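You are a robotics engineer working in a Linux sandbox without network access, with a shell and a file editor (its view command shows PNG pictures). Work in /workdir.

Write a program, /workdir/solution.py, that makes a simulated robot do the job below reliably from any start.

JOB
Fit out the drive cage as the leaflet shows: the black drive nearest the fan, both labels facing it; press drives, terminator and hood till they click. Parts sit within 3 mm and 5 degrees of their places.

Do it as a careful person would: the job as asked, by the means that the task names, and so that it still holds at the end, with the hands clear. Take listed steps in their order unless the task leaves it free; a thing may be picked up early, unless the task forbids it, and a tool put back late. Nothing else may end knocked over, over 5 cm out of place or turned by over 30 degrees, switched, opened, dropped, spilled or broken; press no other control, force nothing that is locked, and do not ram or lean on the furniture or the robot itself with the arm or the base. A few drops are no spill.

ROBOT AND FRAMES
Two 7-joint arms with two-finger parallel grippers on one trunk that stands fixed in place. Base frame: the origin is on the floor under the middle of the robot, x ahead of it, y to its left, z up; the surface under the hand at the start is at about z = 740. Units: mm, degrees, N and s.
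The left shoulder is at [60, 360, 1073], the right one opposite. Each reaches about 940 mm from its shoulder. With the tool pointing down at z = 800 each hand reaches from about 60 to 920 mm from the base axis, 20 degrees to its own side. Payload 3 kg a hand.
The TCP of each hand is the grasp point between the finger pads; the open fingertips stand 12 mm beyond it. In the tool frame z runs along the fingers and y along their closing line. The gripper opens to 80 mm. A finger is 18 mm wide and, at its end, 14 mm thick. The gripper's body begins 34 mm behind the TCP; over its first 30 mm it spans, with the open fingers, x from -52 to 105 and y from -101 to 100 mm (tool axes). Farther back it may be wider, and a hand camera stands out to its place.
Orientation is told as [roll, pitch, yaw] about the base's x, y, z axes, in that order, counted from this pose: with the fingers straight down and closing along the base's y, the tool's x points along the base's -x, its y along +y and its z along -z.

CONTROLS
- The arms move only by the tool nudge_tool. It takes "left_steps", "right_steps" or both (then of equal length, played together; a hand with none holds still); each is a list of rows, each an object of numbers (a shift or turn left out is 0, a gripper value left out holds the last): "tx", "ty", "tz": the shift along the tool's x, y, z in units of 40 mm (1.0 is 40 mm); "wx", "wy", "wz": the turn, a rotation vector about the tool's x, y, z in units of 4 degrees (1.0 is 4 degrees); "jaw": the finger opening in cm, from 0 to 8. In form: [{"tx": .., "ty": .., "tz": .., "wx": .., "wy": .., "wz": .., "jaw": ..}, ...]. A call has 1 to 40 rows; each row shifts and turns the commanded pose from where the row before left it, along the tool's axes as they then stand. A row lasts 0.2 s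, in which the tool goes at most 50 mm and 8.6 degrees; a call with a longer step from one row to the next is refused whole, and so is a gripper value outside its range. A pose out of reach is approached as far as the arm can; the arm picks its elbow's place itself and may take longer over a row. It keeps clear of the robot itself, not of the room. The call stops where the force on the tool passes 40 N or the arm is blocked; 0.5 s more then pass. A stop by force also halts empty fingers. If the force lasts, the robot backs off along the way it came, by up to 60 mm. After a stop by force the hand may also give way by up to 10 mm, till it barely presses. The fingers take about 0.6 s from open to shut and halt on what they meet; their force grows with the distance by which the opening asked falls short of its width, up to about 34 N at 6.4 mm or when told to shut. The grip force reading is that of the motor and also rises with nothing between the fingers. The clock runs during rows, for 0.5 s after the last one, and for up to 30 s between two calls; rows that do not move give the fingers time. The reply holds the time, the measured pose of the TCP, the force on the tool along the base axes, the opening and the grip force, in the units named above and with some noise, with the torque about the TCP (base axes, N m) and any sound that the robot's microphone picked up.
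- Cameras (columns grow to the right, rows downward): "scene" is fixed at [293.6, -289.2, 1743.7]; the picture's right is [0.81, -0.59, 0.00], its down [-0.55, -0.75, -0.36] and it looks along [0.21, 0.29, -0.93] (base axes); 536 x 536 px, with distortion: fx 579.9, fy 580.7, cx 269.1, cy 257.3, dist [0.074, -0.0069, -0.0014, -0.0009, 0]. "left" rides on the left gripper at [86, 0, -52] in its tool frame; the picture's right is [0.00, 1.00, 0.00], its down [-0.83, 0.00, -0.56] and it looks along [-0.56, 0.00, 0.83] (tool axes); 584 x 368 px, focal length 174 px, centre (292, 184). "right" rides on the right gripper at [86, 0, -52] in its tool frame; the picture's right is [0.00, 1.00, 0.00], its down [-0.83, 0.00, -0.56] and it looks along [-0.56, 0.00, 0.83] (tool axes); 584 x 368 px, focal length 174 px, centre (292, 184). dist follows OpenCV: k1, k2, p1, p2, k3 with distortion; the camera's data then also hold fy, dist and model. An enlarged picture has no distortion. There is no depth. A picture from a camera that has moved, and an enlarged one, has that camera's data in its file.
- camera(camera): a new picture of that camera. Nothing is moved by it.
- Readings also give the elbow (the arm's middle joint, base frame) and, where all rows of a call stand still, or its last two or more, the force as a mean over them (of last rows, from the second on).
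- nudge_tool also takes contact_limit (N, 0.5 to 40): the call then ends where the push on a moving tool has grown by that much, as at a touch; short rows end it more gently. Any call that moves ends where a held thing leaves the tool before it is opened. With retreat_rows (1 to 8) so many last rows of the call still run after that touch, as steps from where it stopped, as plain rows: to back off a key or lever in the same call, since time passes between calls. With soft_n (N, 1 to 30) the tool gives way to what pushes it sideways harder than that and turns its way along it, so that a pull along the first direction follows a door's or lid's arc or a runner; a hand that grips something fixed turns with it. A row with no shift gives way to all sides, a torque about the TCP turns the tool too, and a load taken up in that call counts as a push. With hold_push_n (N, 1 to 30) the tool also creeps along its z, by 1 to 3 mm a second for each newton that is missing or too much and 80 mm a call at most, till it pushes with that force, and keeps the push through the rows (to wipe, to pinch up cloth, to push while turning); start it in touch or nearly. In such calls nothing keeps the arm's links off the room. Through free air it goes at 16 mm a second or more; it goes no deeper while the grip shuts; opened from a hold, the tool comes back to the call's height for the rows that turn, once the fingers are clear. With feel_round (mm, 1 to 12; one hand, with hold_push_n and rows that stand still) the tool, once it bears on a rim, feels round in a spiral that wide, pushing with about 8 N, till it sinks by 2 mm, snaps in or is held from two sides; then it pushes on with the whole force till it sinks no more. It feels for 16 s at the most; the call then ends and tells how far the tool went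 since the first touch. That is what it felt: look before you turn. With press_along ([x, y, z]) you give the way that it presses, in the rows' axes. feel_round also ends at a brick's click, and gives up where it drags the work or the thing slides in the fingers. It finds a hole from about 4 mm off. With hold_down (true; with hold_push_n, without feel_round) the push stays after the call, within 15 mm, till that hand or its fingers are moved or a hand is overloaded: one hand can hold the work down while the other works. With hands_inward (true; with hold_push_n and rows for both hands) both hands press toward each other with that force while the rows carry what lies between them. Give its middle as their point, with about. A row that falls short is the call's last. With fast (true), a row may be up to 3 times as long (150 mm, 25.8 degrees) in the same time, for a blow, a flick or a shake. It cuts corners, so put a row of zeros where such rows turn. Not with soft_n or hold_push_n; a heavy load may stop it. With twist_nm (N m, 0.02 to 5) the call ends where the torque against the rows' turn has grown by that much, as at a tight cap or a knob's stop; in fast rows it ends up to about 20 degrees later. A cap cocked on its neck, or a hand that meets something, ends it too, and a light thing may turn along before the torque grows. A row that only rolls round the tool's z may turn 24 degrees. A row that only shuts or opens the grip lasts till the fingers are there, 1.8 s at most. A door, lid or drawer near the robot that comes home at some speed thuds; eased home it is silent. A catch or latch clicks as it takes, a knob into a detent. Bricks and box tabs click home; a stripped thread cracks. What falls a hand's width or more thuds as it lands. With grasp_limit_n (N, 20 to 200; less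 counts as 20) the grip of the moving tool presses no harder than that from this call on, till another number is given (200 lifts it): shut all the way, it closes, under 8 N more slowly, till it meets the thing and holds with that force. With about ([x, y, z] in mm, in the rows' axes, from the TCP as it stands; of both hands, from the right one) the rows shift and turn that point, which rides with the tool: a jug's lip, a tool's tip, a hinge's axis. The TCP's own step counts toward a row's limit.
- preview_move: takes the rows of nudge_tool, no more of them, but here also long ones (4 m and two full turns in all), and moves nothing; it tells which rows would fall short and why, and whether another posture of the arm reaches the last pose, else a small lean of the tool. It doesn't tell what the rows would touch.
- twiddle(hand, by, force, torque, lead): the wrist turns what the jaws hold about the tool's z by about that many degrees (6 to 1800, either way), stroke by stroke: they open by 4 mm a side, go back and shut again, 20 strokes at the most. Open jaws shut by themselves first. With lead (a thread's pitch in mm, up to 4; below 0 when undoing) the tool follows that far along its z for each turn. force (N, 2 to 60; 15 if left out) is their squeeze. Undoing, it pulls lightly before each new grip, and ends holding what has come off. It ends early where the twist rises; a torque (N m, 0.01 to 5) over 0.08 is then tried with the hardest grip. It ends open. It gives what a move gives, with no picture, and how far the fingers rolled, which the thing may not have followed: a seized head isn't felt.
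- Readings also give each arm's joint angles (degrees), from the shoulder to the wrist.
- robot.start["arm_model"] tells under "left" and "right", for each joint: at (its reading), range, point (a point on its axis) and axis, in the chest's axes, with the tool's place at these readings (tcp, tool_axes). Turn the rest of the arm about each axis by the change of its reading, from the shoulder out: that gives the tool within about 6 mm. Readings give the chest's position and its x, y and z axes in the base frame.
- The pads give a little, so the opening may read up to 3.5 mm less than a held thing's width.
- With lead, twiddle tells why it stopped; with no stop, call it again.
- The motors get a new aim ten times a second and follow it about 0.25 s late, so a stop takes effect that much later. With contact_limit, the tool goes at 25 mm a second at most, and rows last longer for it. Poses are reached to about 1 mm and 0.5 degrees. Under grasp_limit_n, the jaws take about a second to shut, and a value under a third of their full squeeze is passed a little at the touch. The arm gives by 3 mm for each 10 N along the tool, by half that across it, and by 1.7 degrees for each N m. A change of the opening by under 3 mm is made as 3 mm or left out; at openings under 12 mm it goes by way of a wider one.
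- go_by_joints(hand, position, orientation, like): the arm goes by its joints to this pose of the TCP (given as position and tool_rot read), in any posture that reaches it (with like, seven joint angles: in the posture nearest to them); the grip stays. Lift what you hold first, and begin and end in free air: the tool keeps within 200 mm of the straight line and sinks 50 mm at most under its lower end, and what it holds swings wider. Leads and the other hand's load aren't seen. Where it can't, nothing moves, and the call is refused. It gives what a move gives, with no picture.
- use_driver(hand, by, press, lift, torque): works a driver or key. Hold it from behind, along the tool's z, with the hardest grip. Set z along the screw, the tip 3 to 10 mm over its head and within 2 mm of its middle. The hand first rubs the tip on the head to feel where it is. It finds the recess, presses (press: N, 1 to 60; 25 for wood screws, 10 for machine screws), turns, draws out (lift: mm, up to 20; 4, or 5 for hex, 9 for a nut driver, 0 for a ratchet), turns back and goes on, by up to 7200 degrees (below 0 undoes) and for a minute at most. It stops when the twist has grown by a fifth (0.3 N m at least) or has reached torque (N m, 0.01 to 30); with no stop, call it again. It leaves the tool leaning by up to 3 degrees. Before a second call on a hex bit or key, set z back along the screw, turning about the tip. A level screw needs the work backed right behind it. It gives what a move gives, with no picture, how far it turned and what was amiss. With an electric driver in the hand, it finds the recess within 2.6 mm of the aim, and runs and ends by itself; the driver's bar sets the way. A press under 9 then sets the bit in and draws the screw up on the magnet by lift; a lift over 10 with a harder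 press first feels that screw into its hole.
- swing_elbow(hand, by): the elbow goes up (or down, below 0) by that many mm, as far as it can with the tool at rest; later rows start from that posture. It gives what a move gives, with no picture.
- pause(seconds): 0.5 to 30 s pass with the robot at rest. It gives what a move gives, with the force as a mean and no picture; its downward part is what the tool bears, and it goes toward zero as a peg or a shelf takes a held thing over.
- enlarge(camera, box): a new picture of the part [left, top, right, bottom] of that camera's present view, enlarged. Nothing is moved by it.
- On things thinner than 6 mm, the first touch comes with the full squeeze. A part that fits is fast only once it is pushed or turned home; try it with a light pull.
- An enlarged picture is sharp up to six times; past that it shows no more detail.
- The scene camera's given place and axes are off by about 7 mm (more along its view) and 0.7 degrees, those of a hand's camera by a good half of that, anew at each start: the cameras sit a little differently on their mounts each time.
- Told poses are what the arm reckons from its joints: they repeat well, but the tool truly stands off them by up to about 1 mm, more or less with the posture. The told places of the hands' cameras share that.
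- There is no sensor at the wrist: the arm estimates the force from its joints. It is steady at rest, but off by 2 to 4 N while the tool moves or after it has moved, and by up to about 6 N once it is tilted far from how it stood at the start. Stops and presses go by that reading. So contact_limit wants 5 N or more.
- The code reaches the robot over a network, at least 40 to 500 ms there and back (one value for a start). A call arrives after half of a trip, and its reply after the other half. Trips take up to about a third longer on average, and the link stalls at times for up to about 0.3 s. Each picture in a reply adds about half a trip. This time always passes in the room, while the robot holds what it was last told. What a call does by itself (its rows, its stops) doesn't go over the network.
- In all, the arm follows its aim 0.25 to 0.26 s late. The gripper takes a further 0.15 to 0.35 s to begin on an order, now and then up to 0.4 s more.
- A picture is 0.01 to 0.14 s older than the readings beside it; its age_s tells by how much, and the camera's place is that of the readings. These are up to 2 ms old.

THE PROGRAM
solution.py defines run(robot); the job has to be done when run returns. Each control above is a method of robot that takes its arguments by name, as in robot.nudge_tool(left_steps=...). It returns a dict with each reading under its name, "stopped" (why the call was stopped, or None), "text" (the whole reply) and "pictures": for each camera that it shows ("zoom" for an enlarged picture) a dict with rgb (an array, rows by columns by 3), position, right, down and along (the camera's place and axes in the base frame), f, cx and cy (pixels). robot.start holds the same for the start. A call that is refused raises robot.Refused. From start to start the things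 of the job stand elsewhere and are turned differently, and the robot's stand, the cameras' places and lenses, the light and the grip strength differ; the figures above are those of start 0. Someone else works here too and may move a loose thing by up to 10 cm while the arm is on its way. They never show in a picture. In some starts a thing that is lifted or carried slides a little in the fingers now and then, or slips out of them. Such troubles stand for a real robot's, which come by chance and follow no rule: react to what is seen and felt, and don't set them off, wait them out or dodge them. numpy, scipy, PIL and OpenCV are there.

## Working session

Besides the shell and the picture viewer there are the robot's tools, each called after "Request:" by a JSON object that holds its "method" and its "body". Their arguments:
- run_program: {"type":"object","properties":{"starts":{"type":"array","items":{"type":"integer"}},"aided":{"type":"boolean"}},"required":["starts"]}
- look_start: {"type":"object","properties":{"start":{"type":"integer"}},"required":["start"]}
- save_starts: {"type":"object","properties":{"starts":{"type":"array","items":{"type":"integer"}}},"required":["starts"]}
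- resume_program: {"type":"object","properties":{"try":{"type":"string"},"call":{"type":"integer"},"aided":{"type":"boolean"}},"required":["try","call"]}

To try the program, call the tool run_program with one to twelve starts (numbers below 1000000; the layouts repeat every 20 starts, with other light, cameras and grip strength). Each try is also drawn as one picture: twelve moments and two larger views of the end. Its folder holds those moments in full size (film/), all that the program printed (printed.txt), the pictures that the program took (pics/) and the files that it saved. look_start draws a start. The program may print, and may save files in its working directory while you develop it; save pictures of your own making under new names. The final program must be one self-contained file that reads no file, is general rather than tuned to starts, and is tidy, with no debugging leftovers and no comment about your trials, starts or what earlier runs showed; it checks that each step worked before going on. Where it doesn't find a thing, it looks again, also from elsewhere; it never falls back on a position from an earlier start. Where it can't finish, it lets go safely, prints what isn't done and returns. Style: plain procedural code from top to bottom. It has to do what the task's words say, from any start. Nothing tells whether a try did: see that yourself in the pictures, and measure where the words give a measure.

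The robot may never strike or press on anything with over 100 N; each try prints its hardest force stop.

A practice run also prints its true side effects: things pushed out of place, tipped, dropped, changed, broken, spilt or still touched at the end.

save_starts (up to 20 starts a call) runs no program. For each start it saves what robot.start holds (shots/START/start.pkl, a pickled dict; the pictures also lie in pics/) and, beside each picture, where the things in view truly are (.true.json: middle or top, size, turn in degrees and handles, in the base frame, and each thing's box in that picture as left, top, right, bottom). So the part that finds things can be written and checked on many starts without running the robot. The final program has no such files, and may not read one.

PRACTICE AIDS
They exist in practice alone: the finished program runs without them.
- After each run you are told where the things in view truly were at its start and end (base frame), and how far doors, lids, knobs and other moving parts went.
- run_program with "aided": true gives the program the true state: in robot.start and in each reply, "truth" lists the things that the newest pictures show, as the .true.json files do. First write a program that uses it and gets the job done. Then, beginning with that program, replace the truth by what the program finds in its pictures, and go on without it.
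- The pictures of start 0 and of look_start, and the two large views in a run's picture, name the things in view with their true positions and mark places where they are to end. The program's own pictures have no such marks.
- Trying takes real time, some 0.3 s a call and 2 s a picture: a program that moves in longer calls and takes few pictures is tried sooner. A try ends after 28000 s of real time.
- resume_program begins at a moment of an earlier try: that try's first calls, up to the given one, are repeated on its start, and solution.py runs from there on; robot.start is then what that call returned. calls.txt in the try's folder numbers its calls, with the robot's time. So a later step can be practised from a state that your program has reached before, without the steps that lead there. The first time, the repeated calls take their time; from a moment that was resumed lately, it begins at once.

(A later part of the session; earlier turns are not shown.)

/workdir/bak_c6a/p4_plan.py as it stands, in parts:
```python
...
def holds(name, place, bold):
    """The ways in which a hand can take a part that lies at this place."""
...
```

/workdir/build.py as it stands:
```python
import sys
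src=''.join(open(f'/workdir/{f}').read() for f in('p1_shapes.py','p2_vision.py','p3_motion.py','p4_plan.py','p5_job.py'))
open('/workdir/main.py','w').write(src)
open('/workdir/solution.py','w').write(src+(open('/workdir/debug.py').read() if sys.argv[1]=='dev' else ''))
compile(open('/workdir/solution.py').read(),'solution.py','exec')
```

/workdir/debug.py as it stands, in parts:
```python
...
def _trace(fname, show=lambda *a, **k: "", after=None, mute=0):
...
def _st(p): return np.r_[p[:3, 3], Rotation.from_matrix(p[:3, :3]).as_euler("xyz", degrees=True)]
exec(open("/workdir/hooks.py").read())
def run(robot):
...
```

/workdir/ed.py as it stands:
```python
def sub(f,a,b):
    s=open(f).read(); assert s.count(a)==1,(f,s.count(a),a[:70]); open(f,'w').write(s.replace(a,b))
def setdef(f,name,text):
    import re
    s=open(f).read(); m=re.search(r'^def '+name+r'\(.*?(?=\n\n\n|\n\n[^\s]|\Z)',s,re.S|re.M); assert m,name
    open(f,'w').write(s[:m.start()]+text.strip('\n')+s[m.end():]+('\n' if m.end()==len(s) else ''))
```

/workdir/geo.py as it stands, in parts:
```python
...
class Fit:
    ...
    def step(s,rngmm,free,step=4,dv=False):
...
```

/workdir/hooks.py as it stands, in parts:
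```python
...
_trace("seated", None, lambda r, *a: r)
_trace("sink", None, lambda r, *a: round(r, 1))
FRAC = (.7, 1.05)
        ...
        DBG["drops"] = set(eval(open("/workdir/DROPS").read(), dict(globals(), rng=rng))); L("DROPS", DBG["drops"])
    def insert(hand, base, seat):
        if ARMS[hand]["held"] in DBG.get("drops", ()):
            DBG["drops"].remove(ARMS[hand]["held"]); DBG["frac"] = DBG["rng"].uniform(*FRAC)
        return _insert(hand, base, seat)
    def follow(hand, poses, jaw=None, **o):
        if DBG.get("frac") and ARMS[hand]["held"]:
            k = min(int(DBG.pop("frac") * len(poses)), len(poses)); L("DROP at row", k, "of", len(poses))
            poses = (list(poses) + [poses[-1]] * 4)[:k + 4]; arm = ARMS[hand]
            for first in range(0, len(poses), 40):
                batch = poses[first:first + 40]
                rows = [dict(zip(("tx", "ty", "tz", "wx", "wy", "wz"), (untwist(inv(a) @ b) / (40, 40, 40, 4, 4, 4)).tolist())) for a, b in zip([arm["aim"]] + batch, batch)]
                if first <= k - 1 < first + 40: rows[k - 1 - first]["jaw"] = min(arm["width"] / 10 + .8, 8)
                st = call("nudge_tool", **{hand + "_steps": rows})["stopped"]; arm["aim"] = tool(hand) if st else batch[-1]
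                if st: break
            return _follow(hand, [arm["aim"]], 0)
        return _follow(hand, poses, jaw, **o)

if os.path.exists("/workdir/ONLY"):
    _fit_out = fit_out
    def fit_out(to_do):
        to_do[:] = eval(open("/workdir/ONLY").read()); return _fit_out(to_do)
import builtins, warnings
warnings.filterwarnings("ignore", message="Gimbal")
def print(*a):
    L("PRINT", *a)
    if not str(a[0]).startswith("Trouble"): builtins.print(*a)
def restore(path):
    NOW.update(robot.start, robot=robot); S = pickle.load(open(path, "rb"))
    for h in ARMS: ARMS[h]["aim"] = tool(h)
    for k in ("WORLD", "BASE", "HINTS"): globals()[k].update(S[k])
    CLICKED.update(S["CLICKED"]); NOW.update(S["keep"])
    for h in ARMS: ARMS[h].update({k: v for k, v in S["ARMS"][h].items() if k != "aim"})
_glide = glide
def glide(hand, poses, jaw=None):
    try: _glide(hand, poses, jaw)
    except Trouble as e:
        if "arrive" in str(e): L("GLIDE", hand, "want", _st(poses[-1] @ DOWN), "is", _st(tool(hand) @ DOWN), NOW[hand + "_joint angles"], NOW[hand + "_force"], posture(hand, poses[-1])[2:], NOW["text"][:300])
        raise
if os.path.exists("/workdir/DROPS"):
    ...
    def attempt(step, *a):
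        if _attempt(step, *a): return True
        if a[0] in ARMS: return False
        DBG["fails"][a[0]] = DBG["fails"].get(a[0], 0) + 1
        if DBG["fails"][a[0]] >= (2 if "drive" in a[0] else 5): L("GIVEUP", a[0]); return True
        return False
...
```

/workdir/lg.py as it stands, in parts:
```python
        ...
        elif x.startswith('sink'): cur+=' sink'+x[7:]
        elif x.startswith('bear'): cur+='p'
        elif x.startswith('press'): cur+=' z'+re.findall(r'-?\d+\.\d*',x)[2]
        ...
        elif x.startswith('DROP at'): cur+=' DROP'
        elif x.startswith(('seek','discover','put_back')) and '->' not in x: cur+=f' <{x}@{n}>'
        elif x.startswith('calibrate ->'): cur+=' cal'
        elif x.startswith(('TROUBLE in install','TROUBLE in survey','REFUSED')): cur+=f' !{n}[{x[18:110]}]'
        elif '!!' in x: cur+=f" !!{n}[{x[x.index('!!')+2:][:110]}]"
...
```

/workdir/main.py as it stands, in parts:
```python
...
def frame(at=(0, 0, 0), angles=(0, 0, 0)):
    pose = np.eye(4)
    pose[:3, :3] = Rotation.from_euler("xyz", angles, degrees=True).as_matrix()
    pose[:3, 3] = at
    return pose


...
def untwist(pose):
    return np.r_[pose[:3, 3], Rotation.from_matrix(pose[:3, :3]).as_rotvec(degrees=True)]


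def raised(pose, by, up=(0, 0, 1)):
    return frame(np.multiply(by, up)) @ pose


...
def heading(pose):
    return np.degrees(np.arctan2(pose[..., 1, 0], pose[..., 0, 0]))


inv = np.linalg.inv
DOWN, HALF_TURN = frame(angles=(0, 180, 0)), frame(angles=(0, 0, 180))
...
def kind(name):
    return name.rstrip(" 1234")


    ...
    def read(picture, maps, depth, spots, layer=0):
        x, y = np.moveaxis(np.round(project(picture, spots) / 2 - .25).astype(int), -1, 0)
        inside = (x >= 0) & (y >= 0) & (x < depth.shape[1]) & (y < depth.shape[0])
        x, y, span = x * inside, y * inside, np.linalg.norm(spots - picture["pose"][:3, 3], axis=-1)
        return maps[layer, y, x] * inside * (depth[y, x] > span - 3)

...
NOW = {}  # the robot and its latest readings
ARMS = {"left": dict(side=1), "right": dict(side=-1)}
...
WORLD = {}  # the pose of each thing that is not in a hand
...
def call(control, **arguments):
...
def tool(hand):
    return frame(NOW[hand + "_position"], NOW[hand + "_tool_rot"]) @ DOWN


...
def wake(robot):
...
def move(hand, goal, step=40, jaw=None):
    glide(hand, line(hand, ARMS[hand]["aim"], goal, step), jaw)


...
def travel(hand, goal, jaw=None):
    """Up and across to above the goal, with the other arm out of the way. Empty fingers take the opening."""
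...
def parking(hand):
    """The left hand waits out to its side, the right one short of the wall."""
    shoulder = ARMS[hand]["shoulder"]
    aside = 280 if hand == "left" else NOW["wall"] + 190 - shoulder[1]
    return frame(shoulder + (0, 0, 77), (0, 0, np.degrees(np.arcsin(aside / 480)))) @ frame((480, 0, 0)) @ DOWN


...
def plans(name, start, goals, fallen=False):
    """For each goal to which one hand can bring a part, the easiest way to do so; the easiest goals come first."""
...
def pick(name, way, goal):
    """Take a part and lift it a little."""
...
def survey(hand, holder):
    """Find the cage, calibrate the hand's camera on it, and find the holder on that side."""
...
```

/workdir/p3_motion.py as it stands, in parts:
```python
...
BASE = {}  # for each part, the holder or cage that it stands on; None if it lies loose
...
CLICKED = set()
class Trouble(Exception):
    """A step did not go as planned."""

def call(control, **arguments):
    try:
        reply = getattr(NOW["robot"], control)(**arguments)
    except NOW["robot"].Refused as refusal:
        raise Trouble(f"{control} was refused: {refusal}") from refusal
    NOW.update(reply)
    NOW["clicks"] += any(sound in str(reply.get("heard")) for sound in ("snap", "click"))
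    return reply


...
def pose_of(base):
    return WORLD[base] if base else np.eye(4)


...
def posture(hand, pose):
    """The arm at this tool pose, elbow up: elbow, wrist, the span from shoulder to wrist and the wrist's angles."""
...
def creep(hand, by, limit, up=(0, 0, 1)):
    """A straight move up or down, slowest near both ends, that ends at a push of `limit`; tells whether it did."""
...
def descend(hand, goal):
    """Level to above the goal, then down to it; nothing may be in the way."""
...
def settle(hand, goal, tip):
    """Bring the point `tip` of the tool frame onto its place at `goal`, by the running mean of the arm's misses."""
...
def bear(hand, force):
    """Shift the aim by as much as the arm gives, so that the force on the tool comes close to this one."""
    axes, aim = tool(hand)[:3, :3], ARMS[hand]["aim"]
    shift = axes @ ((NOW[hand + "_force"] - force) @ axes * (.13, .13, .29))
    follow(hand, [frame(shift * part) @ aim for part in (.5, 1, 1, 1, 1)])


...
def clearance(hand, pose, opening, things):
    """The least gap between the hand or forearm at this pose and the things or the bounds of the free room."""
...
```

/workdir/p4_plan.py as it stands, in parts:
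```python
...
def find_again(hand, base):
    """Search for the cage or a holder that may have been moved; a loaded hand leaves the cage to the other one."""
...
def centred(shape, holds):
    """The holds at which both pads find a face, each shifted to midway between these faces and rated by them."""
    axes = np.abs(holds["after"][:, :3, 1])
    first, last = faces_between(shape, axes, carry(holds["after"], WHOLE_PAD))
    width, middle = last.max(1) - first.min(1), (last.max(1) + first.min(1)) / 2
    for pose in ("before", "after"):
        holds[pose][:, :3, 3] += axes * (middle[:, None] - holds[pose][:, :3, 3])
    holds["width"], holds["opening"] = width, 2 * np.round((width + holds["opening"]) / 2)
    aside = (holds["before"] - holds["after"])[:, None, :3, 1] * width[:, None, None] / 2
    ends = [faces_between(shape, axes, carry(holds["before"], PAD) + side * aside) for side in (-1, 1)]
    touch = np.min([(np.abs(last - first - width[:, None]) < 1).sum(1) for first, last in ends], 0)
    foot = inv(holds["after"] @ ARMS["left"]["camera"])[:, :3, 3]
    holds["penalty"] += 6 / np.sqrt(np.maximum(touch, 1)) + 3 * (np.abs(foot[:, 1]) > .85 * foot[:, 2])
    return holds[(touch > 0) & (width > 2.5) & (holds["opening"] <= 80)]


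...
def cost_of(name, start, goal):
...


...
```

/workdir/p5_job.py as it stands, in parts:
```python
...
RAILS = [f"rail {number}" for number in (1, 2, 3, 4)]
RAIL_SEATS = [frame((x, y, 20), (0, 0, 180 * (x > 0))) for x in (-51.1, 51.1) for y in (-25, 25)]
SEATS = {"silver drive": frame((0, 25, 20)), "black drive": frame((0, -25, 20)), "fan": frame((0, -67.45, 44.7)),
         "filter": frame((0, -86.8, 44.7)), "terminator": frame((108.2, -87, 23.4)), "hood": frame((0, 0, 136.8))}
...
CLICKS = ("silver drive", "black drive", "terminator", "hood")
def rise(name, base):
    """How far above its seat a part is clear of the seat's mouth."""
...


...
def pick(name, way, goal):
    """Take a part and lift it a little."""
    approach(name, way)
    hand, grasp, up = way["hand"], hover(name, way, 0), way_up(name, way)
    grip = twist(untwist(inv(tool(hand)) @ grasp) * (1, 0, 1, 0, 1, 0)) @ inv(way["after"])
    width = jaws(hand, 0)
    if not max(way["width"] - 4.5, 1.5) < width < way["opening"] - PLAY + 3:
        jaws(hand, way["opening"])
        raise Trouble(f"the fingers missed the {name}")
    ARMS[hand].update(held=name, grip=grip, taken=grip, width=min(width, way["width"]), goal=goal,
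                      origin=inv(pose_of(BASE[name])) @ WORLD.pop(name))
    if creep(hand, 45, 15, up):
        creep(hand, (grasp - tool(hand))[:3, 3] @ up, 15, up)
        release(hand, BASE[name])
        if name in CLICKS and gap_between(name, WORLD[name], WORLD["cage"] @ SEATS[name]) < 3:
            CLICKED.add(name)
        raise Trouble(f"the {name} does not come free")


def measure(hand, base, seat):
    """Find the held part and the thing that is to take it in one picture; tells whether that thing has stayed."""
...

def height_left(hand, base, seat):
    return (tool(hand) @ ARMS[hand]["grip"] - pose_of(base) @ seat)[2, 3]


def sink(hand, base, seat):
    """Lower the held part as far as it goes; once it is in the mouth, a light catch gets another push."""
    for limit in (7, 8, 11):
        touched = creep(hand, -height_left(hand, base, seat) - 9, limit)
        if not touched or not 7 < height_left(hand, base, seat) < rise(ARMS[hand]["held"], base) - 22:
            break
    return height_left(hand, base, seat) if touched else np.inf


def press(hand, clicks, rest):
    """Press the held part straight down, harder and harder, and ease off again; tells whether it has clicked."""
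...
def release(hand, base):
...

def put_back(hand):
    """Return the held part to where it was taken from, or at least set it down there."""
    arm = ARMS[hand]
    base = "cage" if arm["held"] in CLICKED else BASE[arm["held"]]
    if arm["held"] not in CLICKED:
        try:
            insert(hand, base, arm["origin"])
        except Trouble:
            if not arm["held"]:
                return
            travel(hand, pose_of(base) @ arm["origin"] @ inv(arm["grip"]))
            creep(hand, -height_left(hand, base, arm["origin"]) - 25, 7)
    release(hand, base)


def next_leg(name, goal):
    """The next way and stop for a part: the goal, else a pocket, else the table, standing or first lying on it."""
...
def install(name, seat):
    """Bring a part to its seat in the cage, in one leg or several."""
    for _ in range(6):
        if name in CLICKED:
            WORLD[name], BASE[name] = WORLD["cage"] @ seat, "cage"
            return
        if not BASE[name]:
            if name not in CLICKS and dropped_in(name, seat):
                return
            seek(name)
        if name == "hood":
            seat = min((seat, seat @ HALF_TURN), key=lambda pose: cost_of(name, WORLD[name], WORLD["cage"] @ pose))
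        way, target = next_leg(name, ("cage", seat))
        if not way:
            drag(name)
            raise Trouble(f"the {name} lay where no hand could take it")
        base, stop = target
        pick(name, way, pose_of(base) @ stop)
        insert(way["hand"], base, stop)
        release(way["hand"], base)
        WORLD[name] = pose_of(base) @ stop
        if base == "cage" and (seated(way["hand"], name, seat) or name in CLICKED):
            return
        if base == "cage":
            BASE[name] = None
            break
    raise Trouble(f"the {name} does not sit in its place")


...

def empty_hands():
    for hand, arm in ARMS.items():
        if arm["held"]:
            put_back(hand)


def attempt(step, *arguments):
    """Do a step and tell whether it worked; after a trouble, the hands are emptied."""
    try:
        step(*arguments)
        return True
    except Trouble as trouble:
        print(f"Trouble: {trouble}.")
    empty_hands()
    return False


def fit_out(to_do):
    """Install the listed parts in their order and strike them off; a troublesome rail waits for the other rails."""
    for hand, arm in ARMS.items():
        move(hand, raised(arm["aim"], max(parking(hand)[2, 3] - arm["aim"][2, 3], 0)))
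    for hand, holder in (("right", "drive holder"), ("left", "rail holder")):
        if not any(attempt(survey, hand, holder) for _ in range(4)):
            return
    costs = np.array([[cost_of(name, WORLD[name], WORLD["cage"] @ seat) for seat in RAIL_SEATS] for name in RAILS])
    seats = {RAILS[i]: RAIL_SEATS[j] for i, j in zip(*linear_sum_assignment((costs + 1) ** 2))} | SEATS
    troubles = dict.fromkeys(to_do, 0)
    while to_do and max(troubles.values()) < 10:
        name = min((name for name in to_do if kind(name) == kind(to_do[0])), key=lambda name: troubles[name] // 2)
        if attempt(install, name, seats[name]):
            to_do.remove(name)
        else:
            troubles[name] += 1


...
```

View /workdir/runs/041_start220/film.png

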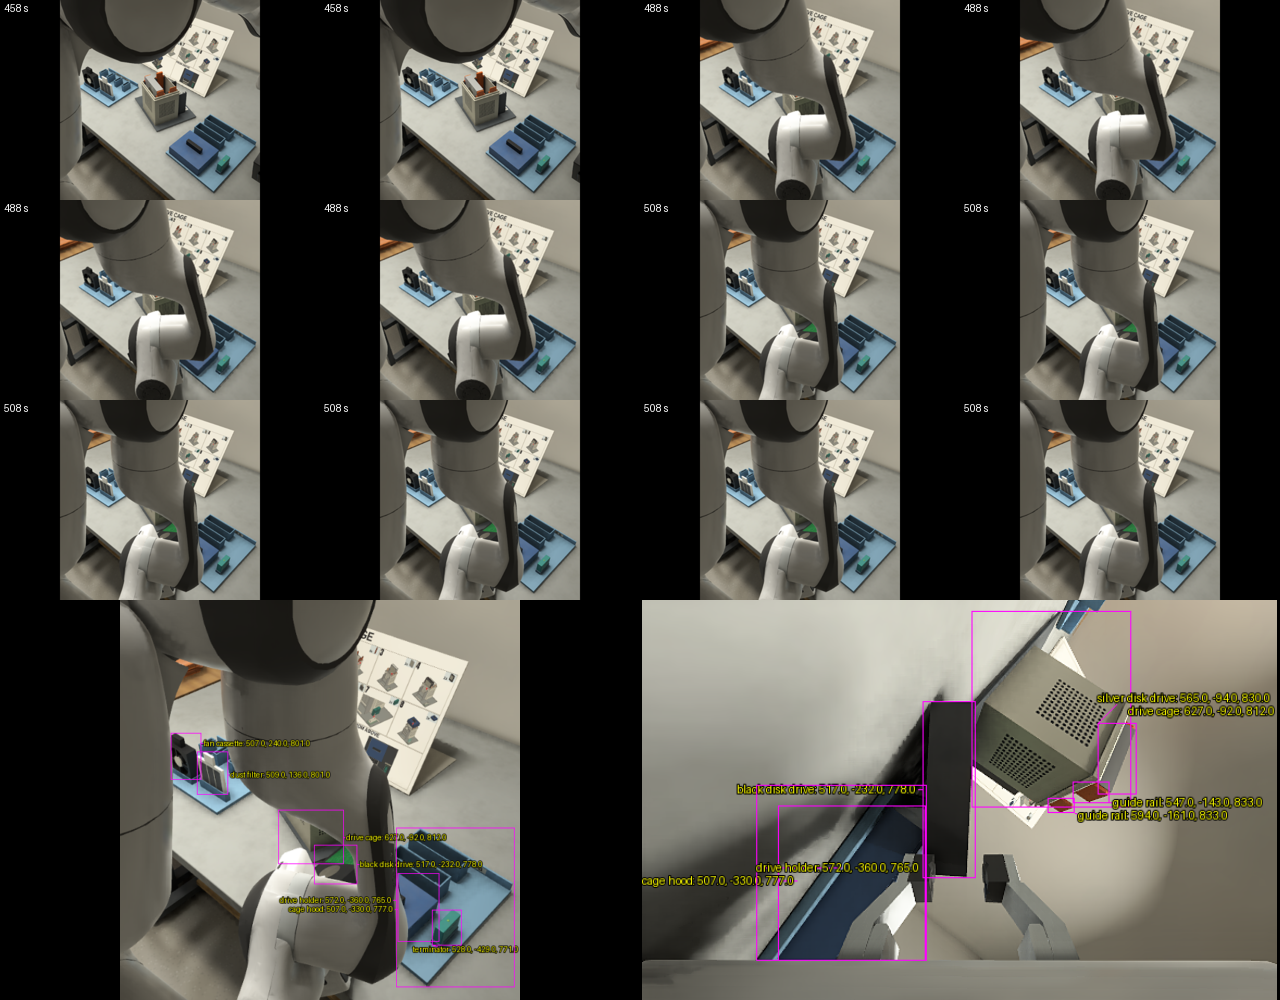

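```bash
cd /workdir && cat > RESUME <<'E'
s=robot.start
builtins.print({k:v for k,v in s.items() if k.startswith("right") and "allow" not in k}, s["text"][s["text"].find("chest axes"):][70:400])
E
ls runs/041_start220 runs/041_start220/pics | head -20
```

```text
runs/041_start220:
calls.txt
dbg.pkl
film
film.png
log.txt
pics
printed.txt
solution.py

runs/041_start220/pics:
300_scene.json
300_scene.png
```

Request:
{"method": "resume_program", "body": {"try": "runs/038_start220", "call": 253}}

```text
start 220: the program ran to its end; ended at 503 s after 0 calls; force stops 1, the hardest at 40 N; side effects: cage black drive is still touched; picture: runs/042_start220/film.png
truly, at the start (base frame, mm): drive cage middle [627.0, -92.0, 812.0], turned 69.0 degrees; guide rail middle [594.0, 268.0, 823.0], turned 91.0 degrees; guide rail middle [595.0, 216.0, 823.0], turned 91.0 degrees; guide rail middle [596.0, 164.0, 823.0], turned -89.0 degrees; guide rail middle [597.0, 112.0, 823.0], turned -89.0 degrees; fan cassette middle [507.0, 240.0, 801.0], turned -89.0 degrees; dust filter middle [509.0, 136.0, 801.0], turned -89.0 degrees; silver disk drive middle [658.0, -334.0, 828.0], turned -93.0 degrees; black disk drive middle [598.0, -331.0, 828.0], turned -93.0 degrees; terminator middle [528.0, -429.0, 771.0], turned -93.0 degrees; cage hood middle [508.0, -326.0, 777.0], turned -93.0 degrees; drive holder middle [572.0, -359.0, 765.0], turned -93.0 degrees; rail holder middle [558.0, 189.0, 762.0], turned -89.0 degrees
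truly, at the end (base frame, mm): drive cage middle [627.0, -92.0, 812.0], turned 69.0 degrees; guide rail middle [547.0, -143.0, 833.0], turned -111.0 degrees; guide rail middle [594.0, -161.0, 833.0], turned -111.0 degrees; fan cassette middle [507.0, 240.0, 801.0], turned -89.0 degrees; dust filter middle [509.0, 136.0, 801.0], turned -89.0 degrees; silver disk drive middle [565.0, -94.0, 830.0], turned 69.0 degrees; black disk drive middle [510.0, -234.0, 791.0], turned -92.0 degrees; terminator middle [528.0, -429.0, 771.0], turned -93.0 degrees; cage hood middle [507.0, -330.0, 777.0], turned -94.0 degrees; drive holder middle [572.0, -359.0, 765.0], turned -93.0 degrees
{'right_position': [429.7, -265.1, 821.6], 'right_tool_rot': [65.4, -26.8, -50.8], 'right_force': [11.5, 7.3, 12.4], 'right_moment': [-0.24, 0.73, 0.27], 'right_width': 25.6, 'right_gripper_force': 36.5, 'right_joint angles': [7.5, 12.2, -1.9, 167.9, 157.9, 68.5, -118.8], 'right_elbow': [207.0, -344.0, 1363.9]} -0.0001, 1.0]]
stops so far: 1, the hardest at 40 N
stopped in row 15 (right hand): the force on the tool passed its limit at 40 N (the readings are from after the stop); the commanded pose is now the measured one
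real s 47 pics 0 clicks None
```

```bash
cd /workdir && cat > RESUME <<'E'
wake(robot)
for hand, arm in ARMS.items():
    move(hand, raised(arm["aim"], max(parking(hand)[2, 3] - arm["aim"][2, 3], 0)))
survey("right", "drive holder"); WORLD["rail holder"] = frame((600, 300, 740)); NOW["back"] = 850
n = "black drive"
way = next(plans(n, WORLD[n], [WORLD[n]]))
pick(n, way, WORLD[n])
h = "right"
base = frame((560, -330, 1120), (0, 0, heading(tool(h) @ DOWN))) @ DOWN
travel(h, base); move(h, base)
call("pause", seconds=1); out = [("grip", NOW["right_gripper_force"])]
for a in (0, 20, 30, 40, 50, 60, 70, 80, 40, 0):
    try: move(h, base @ frame(angles=(0, -a, 0)))
    except Trouble as e: out.append(str(e)); break
    call("pause", seconds=1.5); m = np.array(NOW["right_moment"]) @ tool(h)[:3, 1]; call("camera", camera=h)
    T = [t for t in NOW["truth"] if t["name"] == "black disk drive"]
    out.append((a, T[0]["tilt"] if T else None, round(float(m), 2), round(NOW["right_force"][2], 1)))
builtins.print(out)
E
```

```text
(no output)
```

Request:
{"method": "run_program", "body": {"starts": [220,221,226], "aided": true}}

```text
start 220: the program ran to its end; ended at 98 s after 68 calls; force stops 0; side effects: cage black drive is still touched; picture: runs/043_start220/film.png
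truly, at the start (base frame, mm): drive cage middle [627.0, -92.0, 812.0], turned 69.0 degrees; guide rail middle [594.0, 268.0, 823.0], turned 91.0 degrees; guide rail middle [595.0, 216.0, 823.0], turned 91.0 degrees; guide rail middle [596.0, 164.0, 823.0], turned -89.0 degrees; guide rail middle [597.0, 112.0, 823.0], turned -89.0 degrees; fan cassette middle [507.0, 240.0, 801.0], turned -89.0 degrees; dust filter middle [509.0, 136.0, 801.0], turned -89.0 degrees; silver disk drive middle [658.0, -334.0, 828.0], turned -93.0 degrees; black disk drive middle [598.0, -331.0, 828.0], turned -93.0 degrees; terminator middle [528.0, -429.0, 771.0], turned -93.0 degrees; cage hood middle [508.0, -326.0, 777.0], turned -93.0 degrees; drive holder middle [572.0, -359.0, 765.0], turned -93.0 degrees; rail holder middle [558.0, 189.0, 762.0], turned -89.0 degrees
truly, at the end (base frame, mm): drive cage middle [627.0, -92.0, 812.0], turned 69.0 degrees; guide rail middle [594.0, 268.0, 823.0], turned 91.0 degrees; guide rail middle [595.0, 216.0, 823.0], turned 91.0 degrees; guide rail middle [596.0, 164.0, 823.0], turned -89.0 degrees; guide rail middle [597.0, 112.0, 823.0], turned -89.0 degrees; fan cassette middle [507.0, 240.0, 801.0], turned -89.0 degrees; dust filter middle [509.0, 136.0, 801.0], turned -89.0 degrees; silver disk drive middle [658.0, -334.0, 828.0], turned -93.0 degrees; black disk drive middle [560.0, -331.0, 1049.0], turned -94.0 degrees; terminator middle [528.0, -429.0, 771.0], turned -93.0 degrees; cage hood middle [508.0, -326.0, 777.0], turned -93.0 degrees; drive holder middle [572.0, -359.0, 765.0], turned -93.0 degrees
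[('grip', 36.3), (0, 0, -0.18, -4.5), (20, 20, -0.07, -4.6), (30, 30, 0.16, -2.6), (40, 40, 0.28, -4.7), (50, 50, 0.37, -3.0), (60, 60, 0.55, -2.2), (70, 70, 0.63, -3.5), (80, 80, 0.75, -1.9), (40, 39, 0.31, -3.3), (0, 1, -0.13, -5.1)]
real s 94 pics 13 clicks 0

start 221: the program ran to its end; ended at 115 s after 78 calls; force stops 0; side effects: cage black drive is still touched; picture: runs/043_start221/film.png
truly, at the start (base frame, mm): drive cage middle [674.0, -81.0, 812.0], turned -91.0 degrees; guide rail middle [714.0, 266.0, 823.0], turned 83.0 degrees; guide rail middle [708.0, 215.0, 823.0], turned 83.0 degrees; guide rail middle [701.0, 163.0, 823.0], turned -97.0 degrees; guide rail middle [695.0, 111.0, 823.0], turned -97.0 degrees; fan cassette middle [623.0, 251.0, 801.0], turned -97.0 degrees; dust filter middle [611.0, 148.0, 801.0], turned -97.0 degrees; silver disk drive middle [742.0, -290.0, 828.0], turned -79.0 degrees; black disk drive middle [683.0, -302.0, 828.0], turned -79.0 degrees; terminator middle [640.0, -415.0, 771.0], turned -79.0 degrees; cage hood middle [557.0, -288.0, 775.0], turned -79.0 degrees; drive holder middle [665.0, -336.0, 765.0], turned -79.0 degrees; rail holder middle [667.0, 193.0, 762.0], turned -97.0 degrees
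truly, at the end (base frame, mm): drive cage middle [674.0, -81.0, 812.0], turned -91.0 degrees; guide rail middle [714.0, 266.0, 823.0], turned 83.0 degrees; guide rail middle [708.0, 215.0, 823.0], turned 83.0 degrees; guide rail middle [701.0, 163.0, 823.0], turned -97.0 degrees; guide rail middle [695.0, 111.0, 823.0], turned -97.0 degrees; fan cassette middle [623.0, 251.0, 801.0], turned -97.0 degrees; dust filter middle [611.0, 148.0, 801.0], turned -97.0 degrees; silver disk drive middle [742.0, -290.0, 828.0], turned -79.0 degrees; black disk drive middle [561.0, -332.0, 1050.0], turned -79.0 degrees; terminator middle [640.0, -415.0, 771.0], turned -79.0 degrees; cage hood middle [557.0, -288.0, 775.0], turned -79.0 degrees; drive holder middle [665.0, -336.0, 765.0], turned -79.0 degrees
[('grip', 34.9), (0, 0, 0.01, -3.4), (20, 20, 0.25, -4.5), (30, 30, 0.21, -4.0), (40, 40, -0.02, -4.7), (50, 50, 0.04, -4.7), (60, 60, 0.06, -5.5), (70, 70, 0.08, -5.9), (80, 80, 0.03, -6.4), (40, 40, 0.1, -4.5), (0, 0, 0.17, -3.5)]
real s 110 pics 17 clicks 0

start 226: the program ran to its end; ended at 109 s after 68 calls; force stops 0; side effects: cage black drive is still touched; picture: runs/043_start226/film.png
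truly, at the start (base frame, mm): drive cage middle [605.0, -65.0, 812.0], turned -7.0 degrees; guide rail middle [594.0, 316.0, 823.0], turned 80.0 degrees; guide rail middle [585.0, 265.0, 823.0], turned 80.0 degrees; guide rail middle [576.0, 213.0, 823.0], turned -100.0 degrees; guide rail middle [566.0, 162.0, 823.0], turned -100.0 degrees; fan cassette middle [503.0, 306.0, 801.0], turned -100.0 degrees; dust filter middle [484.0, 204.0, 801.0], turned -100.0 degrees; silver disk drive middle [635.0, -259.0, 828.0], turned -90.0 degrees; black disk drive middle [575.0, -258.0, 828.0], turned -90.0 degrees; terminator middle [511.0, -360.0, 771.0], turned -90.0 degrees; cage hood middle [485.0, -258.0, 777.0], turned -90.0 degrees; rail holder middle [543.0, 246.0, 762.0], turned -100.0 degrees; drive holder middle [551.0, -288.0, 765.0], turned -90.0 degrees
truly, at the end (base frame, mm): drive cage middle [605.0, -65.0, 812.0], turned -7.0 degrees; guide rail middle [594.0, 316.0, 823.0], turned 80.0 degrees; guide rail middle [585.0, 265.0, 823.0], turned 80.0 degrees; guide rail middle [576.0, 213.0, 823.0], turned -100.0 degrees; guide rail middle [566.0, 162.0, 823.0], turned -100.0 degrees; fan cassette middle [503.0, 306.0, 801.0], turned -100.0 degrees; dust filter middle [484.0, 204.0, 801.0], turned -100.0 degrees; silver disk drive middle [635.0, -259.0, 828.0], turned -90.0 degrees; black disk drive middle [560.0, -331.0, 1049.0], turned -90.0 degrees; terminator middle [511.0, -360.0, 771.0], turned -90.0 degrees; cage hood middle [485.0, -258.0, 777.0], turned -90.0 degrees; drive holder middle [551.0, -288.0, 765.0], turned -90.0 degrees
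[('grip', 35.5), (0, 0, -0.01, -5.6), (20, 20, 0.04, -3.0), (30, 30, 0.05, -4.7), (40, 40, 0.07, -3.7), (50, 50, 0.25, -2.7), (60, 60, 0.12, -3.7), (70, 70, 0.13, -2.9), (80, 80, 0.28, -2.1), (40, 39, 0.22, -3.8), (0, 1, -0.07, -4.1)]
real s 101 pics 13 clicks 0
```

```bash
cd /workdir && rm RESUME && python3 - <<'E'
from ed import *
J='p5_job.py'
sub(J,'''    ARMS[hand].update(held=name, grip=grip, taken=grip, width=min(width, way["width"]), goal=goal,
                      origin=inv(pose_of(BASE[name])) @ WORLD.pop(name))
''','''    ARMS[hand].update(held=name, grip=grip, taken=grip, width=min(width, way["width"]), goal=goal,
                      origin=inv(pose_of(BASE[name])) @ WORLD.pop(name), grasp=inv(pose_of(BASE[name])) @ tool(hand))
''')
setdef(J,'align','''
def has_room(hand, pose):
    """Whether a pose that has been corrected by what was seen is still fit for the arm and the hand."""
    return 285 < posture(hand, pose)[2] < 712 and clearance(hand, pose, round(ARMS[hand]["width"]), WORLD) > -10


def align(hand, base, seat):
    """Bring the held part to just above the mouth of its seat."""
    arm = ARMS[hand]
    name, over = arm["held"], raised(seat, rise(arm["held"], base) + 6)
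    searched = False
    for _ in range(6):
        if not measure(hand, base, seat) and not searched:
            find_again(hand, base)
            searched = True
            travel(hand, WORLD[base] @ over @ inv(arm["grip"]))
            continue
        goal = WORLD[base] @ over @ inv(arm["grip"])
        if not (has_room(hand, goal) and has_room(hand, WORLD[base] @ seat @ inv(arm["grip"]))):
            raise Trouble(f"the {name}'s place is out of reach")
        miss = np.linalg.norm(((goal - tool(hand)) @ arm["grip"])[:3, 3])
        if tool(hand)[2, 3] > goal[2, 3] + 4:
            descend(hand, goal)
        elif np.abs(untwist(inv(goal) @ tool(hand))[3:]).max() > .6 or miss > 4:
            move(hand, goal)
        settle(hand, goal, arm["grip"][:3, 3])
        if miss < 3:
            return
    raise Trouble(f"the {name} could not be lined up")
''')
setdef(J,'height_left','''
def height_left(hand, base, seat):
    return (tool(hand) @ ARMS[hand]["grip"] - WORLD[base] @ seat)[2, 3]


def touched_lightly():
    """Whether the last move ended at the light push that it was asked to feel for."""
    return "as was asked" in str(NOW["stopped"])
''')
setdef(J,'sink','''
def sink(hand, base, seat):
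    """Lower the held part as far as it goes; once it is in the mouth, a light catch gets another push."""
    for limit in (7, 8, 11):
        touched = creep(hand, -height_left(hand, base, seat) - 9, limit)
        if not (touched_lightly() and 7 < height_left(hand, base, seat) < rise(ARMS[hand]["held"], base) - 22):
            break
    return height_left(hand, base, seat) if touched else np.inf
''')
setdef(J,'insert','''
def insert(hand, base, seat):
    """Put the held part into its seat, trying again a little aside where it catches."""
    arm, clicks = ARMS[hand], NOW["clicks"]
    name = arm["held"]
    latches = name in CLICKS and base == "cage"
    travel(hand, WORLD[base] @ seat @ inv(arm["grip"]))
    for offset in ((0, 0), (0, 0), (1, 0), (-1, 0), (0, 1), (0, -1)):
        align(hand, base, seat @ frame((*offset, 0)))
        top, rest = arm["aim"], np.array(NOW[hand + "_force"])
        height = sink(hand, base, seat)
        if (height < 9 and press(hand, clicks, rest)) if latches else height < 3.5:
            return
        if creep(hand, top[2, 3] - arm["aim"][2, 3], 14) and latches and height_left(hand, base, seat) < 2:
            CLICKED.add(name)
            return
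    raise Trouble(f"the {name} does not go home")


def lower(hand, height):
    """Lower the hand to about this height, until its load rests; a light touch high up gets another push."""
    rest = np.array(NOW[hand + "_force"])
    for limit in (7, 9):
        creep(hand, min(height - ARMS[hand]["aim"][2, 3], 0) - 15, limit)
        if not (touched_lightly() and tool(hand)[2, 3] > height + 15):
            break
    bear(hand, rest + (0, 0, 1.5))


def lay(hand, place):
    """Put the held part on the table, allowing for how it sits in the fingers if the hand has room for that."""
    planned = place @ inv(ARMS[hand]["grip"])
    travel(hand, planned)
    measure(hand, None, place)
    goal = next((pose for pose in [place @ inv(ARMS[hand]["grip"])] if has_room(hand, pose)), planned)
    move(hand, raised(goal, max(ARMS[hand]["aim"][2, 3] - goal[2, 3], 0)), 15)
    lower(hand, goal[2, 3])
''')
sub(J,'''    goal = next((pose for pose in [place @ inv(ARMS[hand]["grip"])] if has_room(hand, pose)), planned)
''','''    corrected = place @ inv(ARMS[hand]["grip"])
    goal = corrected if has_room(hand, corrected) else planned
''')
setdef(J,'put_back','''
def put_back(hand):
    """Return the held part to its pocket, or else set it down where it was taken."""
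    arm = ARMS[hand]
    name = arm["held"]
    if name in CLICKED:
        release(hand, "cage")
    elif BASE[name] and attempt(insert, hand, BASE[name], arm["origin"]):
        release(hand, BASE[name])
    elif arm["held"]:
        grasp = pose_of(BASE[name]) @ arm["grasp"]
        attempt(bring_over, hand, grasp)
        if arm["held"]:
            lower(hand, grasp[2, 3])
            release(hand, None)
''')
sub(J,'''def lower(hand, height):''','''def bring_over(hand, goal):
    travel(hand, goal)
    move(hand, raised(goal, max(ARMS[hand]["aim"][2, 3] - goal[2, 3], 0)), 15)


def lower(hand, height):''')
sub(J,'''    move(hand, raised(goal, max(ARMS[hand]["aim"][2, 3] - goal[2, 3], 0)), 15)
    lower(hand, goal[2, 3])
''','''    bring_over(hand, goal)
    lower(hand, goal[2, 3])
''')
sub(J,'''        insert(way["hand"], base, stop)
        release''','''        if base:
            insert(way["hand"], base, stop)
        else:
            lay(way["hand"], stop)
        release''')
s=open(J).read()
s=s[:s.index('def empty_hands')]+'''def empty_hands():
    """Put back what the hands hold; tells whether they are empty."""
    for hand in 2 * list(ARMS):
        if ARMS[hand]["held"]:
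            attempt(put_back, hand)
    return not any(arm["held"] for arm in ARMS.values())


def fit_out(to_do):
    """Install the listed parts in their order and strike them off; a troublesome rail waits for the other rails."""
    for hand, arm in ARMS.items():
        move(hand, raised(arm["aim"], max(parking(hand)[2, 3] - arm["aim"][2, 3], 0)))
    for hand, holder in (("right", "drive holder"), ("left", "rail holder")):
        if not any(attempt(survey, hand, holder) for _ in range(4)):
            return
    costs = np.array([[cost_of(name, WORLD[name], WORLD["cage"] @ seat) for seat in RAIL_SEATS] for name in RAILS])
    seats = {RAILS[i]: RAIL_SEATS[j] for i, j in zip(*linear_sum_assignment((costs + 1) ** 2))} | SEATS
    troubles = dict.fromkeys(to_do, 0)
    while empty_hands() and to_do and max(troubles.values()) < 10:
        name = min((name for name in to_do if kind(name) == kind(to_do[0])), key=lambda name: troubles[name] // 2)
        if attempt(install, name, seats[name]):
            to_do.remove(name)
        else:
            troubles[name] += 1


def run(robot):
    wake(robot)
    to_do = RAILS + list(SEATS)
    attempt(fit_out, to_do)
    for hand in ARMS:
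        attempt(park, hand)
    print(f"Not done: {', '.join(to_do)}." if to_do else "The cage is fitted out.")
'''
open(J,'w').write(s)
sub('p3_motion.py','''def call(control, **arguments):''','''def attempt(step, *arguments):
    """Do a step and tell whether it worked."""
    try:
        step(*arguments)
    except Trouble as trouble:
        print(f"Trouble: {trouble}.")
        return False
    return True


def call(control, **arguments):''')
sub('p4_plan.py','''    holds["penalty"] += 6 / np.sqrt(np.maximum(touch, 1)) + 3 * (np.abs(foot[:, 1]) > .85 * foot[:, 2])
''','''    heft = max((shape["highs"] - shape["lows"]).prod(1).sum() / 1e5, 1)
    holds["penalty"] += 6 * heft / np.sqrt(np.maximum(touch, 1)) + 3 * (np.abs(foot[:, 1]) > .85 * foot[:, 2])
''')
sub('hooks.py','''        if a[0] in ARMS: return False
''','''        if step is not install: return False
''')
sub('hooks.py','''(2 if "drive" in a[0] else 5)''','5')
sub('hooks.py','''_trace("sink",''','''_trace("lower", None, lambda r, h, z: (round(tool(h)[2, 3] - z, 1), NOW[h + "_force"]))
_trace("sink",''')
sub('lg.py',"""        elif x.startswith('bear')""","""        elif x.startswith('lower ->'): cur+=' low'+re.findall(r'-?\\d+\\.\\d*',x)[0]
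        elif x.startswith('bear')""")
sub('lg.py',"('TROUBLE in install','TROUBLE in survey','REFUSED')","('TROUBLE in install','TROUBLE in survey','TROUBLE in put_back','REFUSED')")
E
sed -i 's/^FRAC = .*/FRAC = (.05, 1.05)/' hooks.py
echo '["silver drive","black drive"]' > ONLY; echo '[str(rng.choice(["silver drive","black drive"]))]' > DROPS; python3 build.py dev; awk 'length>120{print FILENAME":"FNR": "$0}' p?_*.py
```

```text
(no output)
```

```bash
cd /workdir && echo '["silver drive","black drive"]' > DROPS
```

```text
(no output)
```

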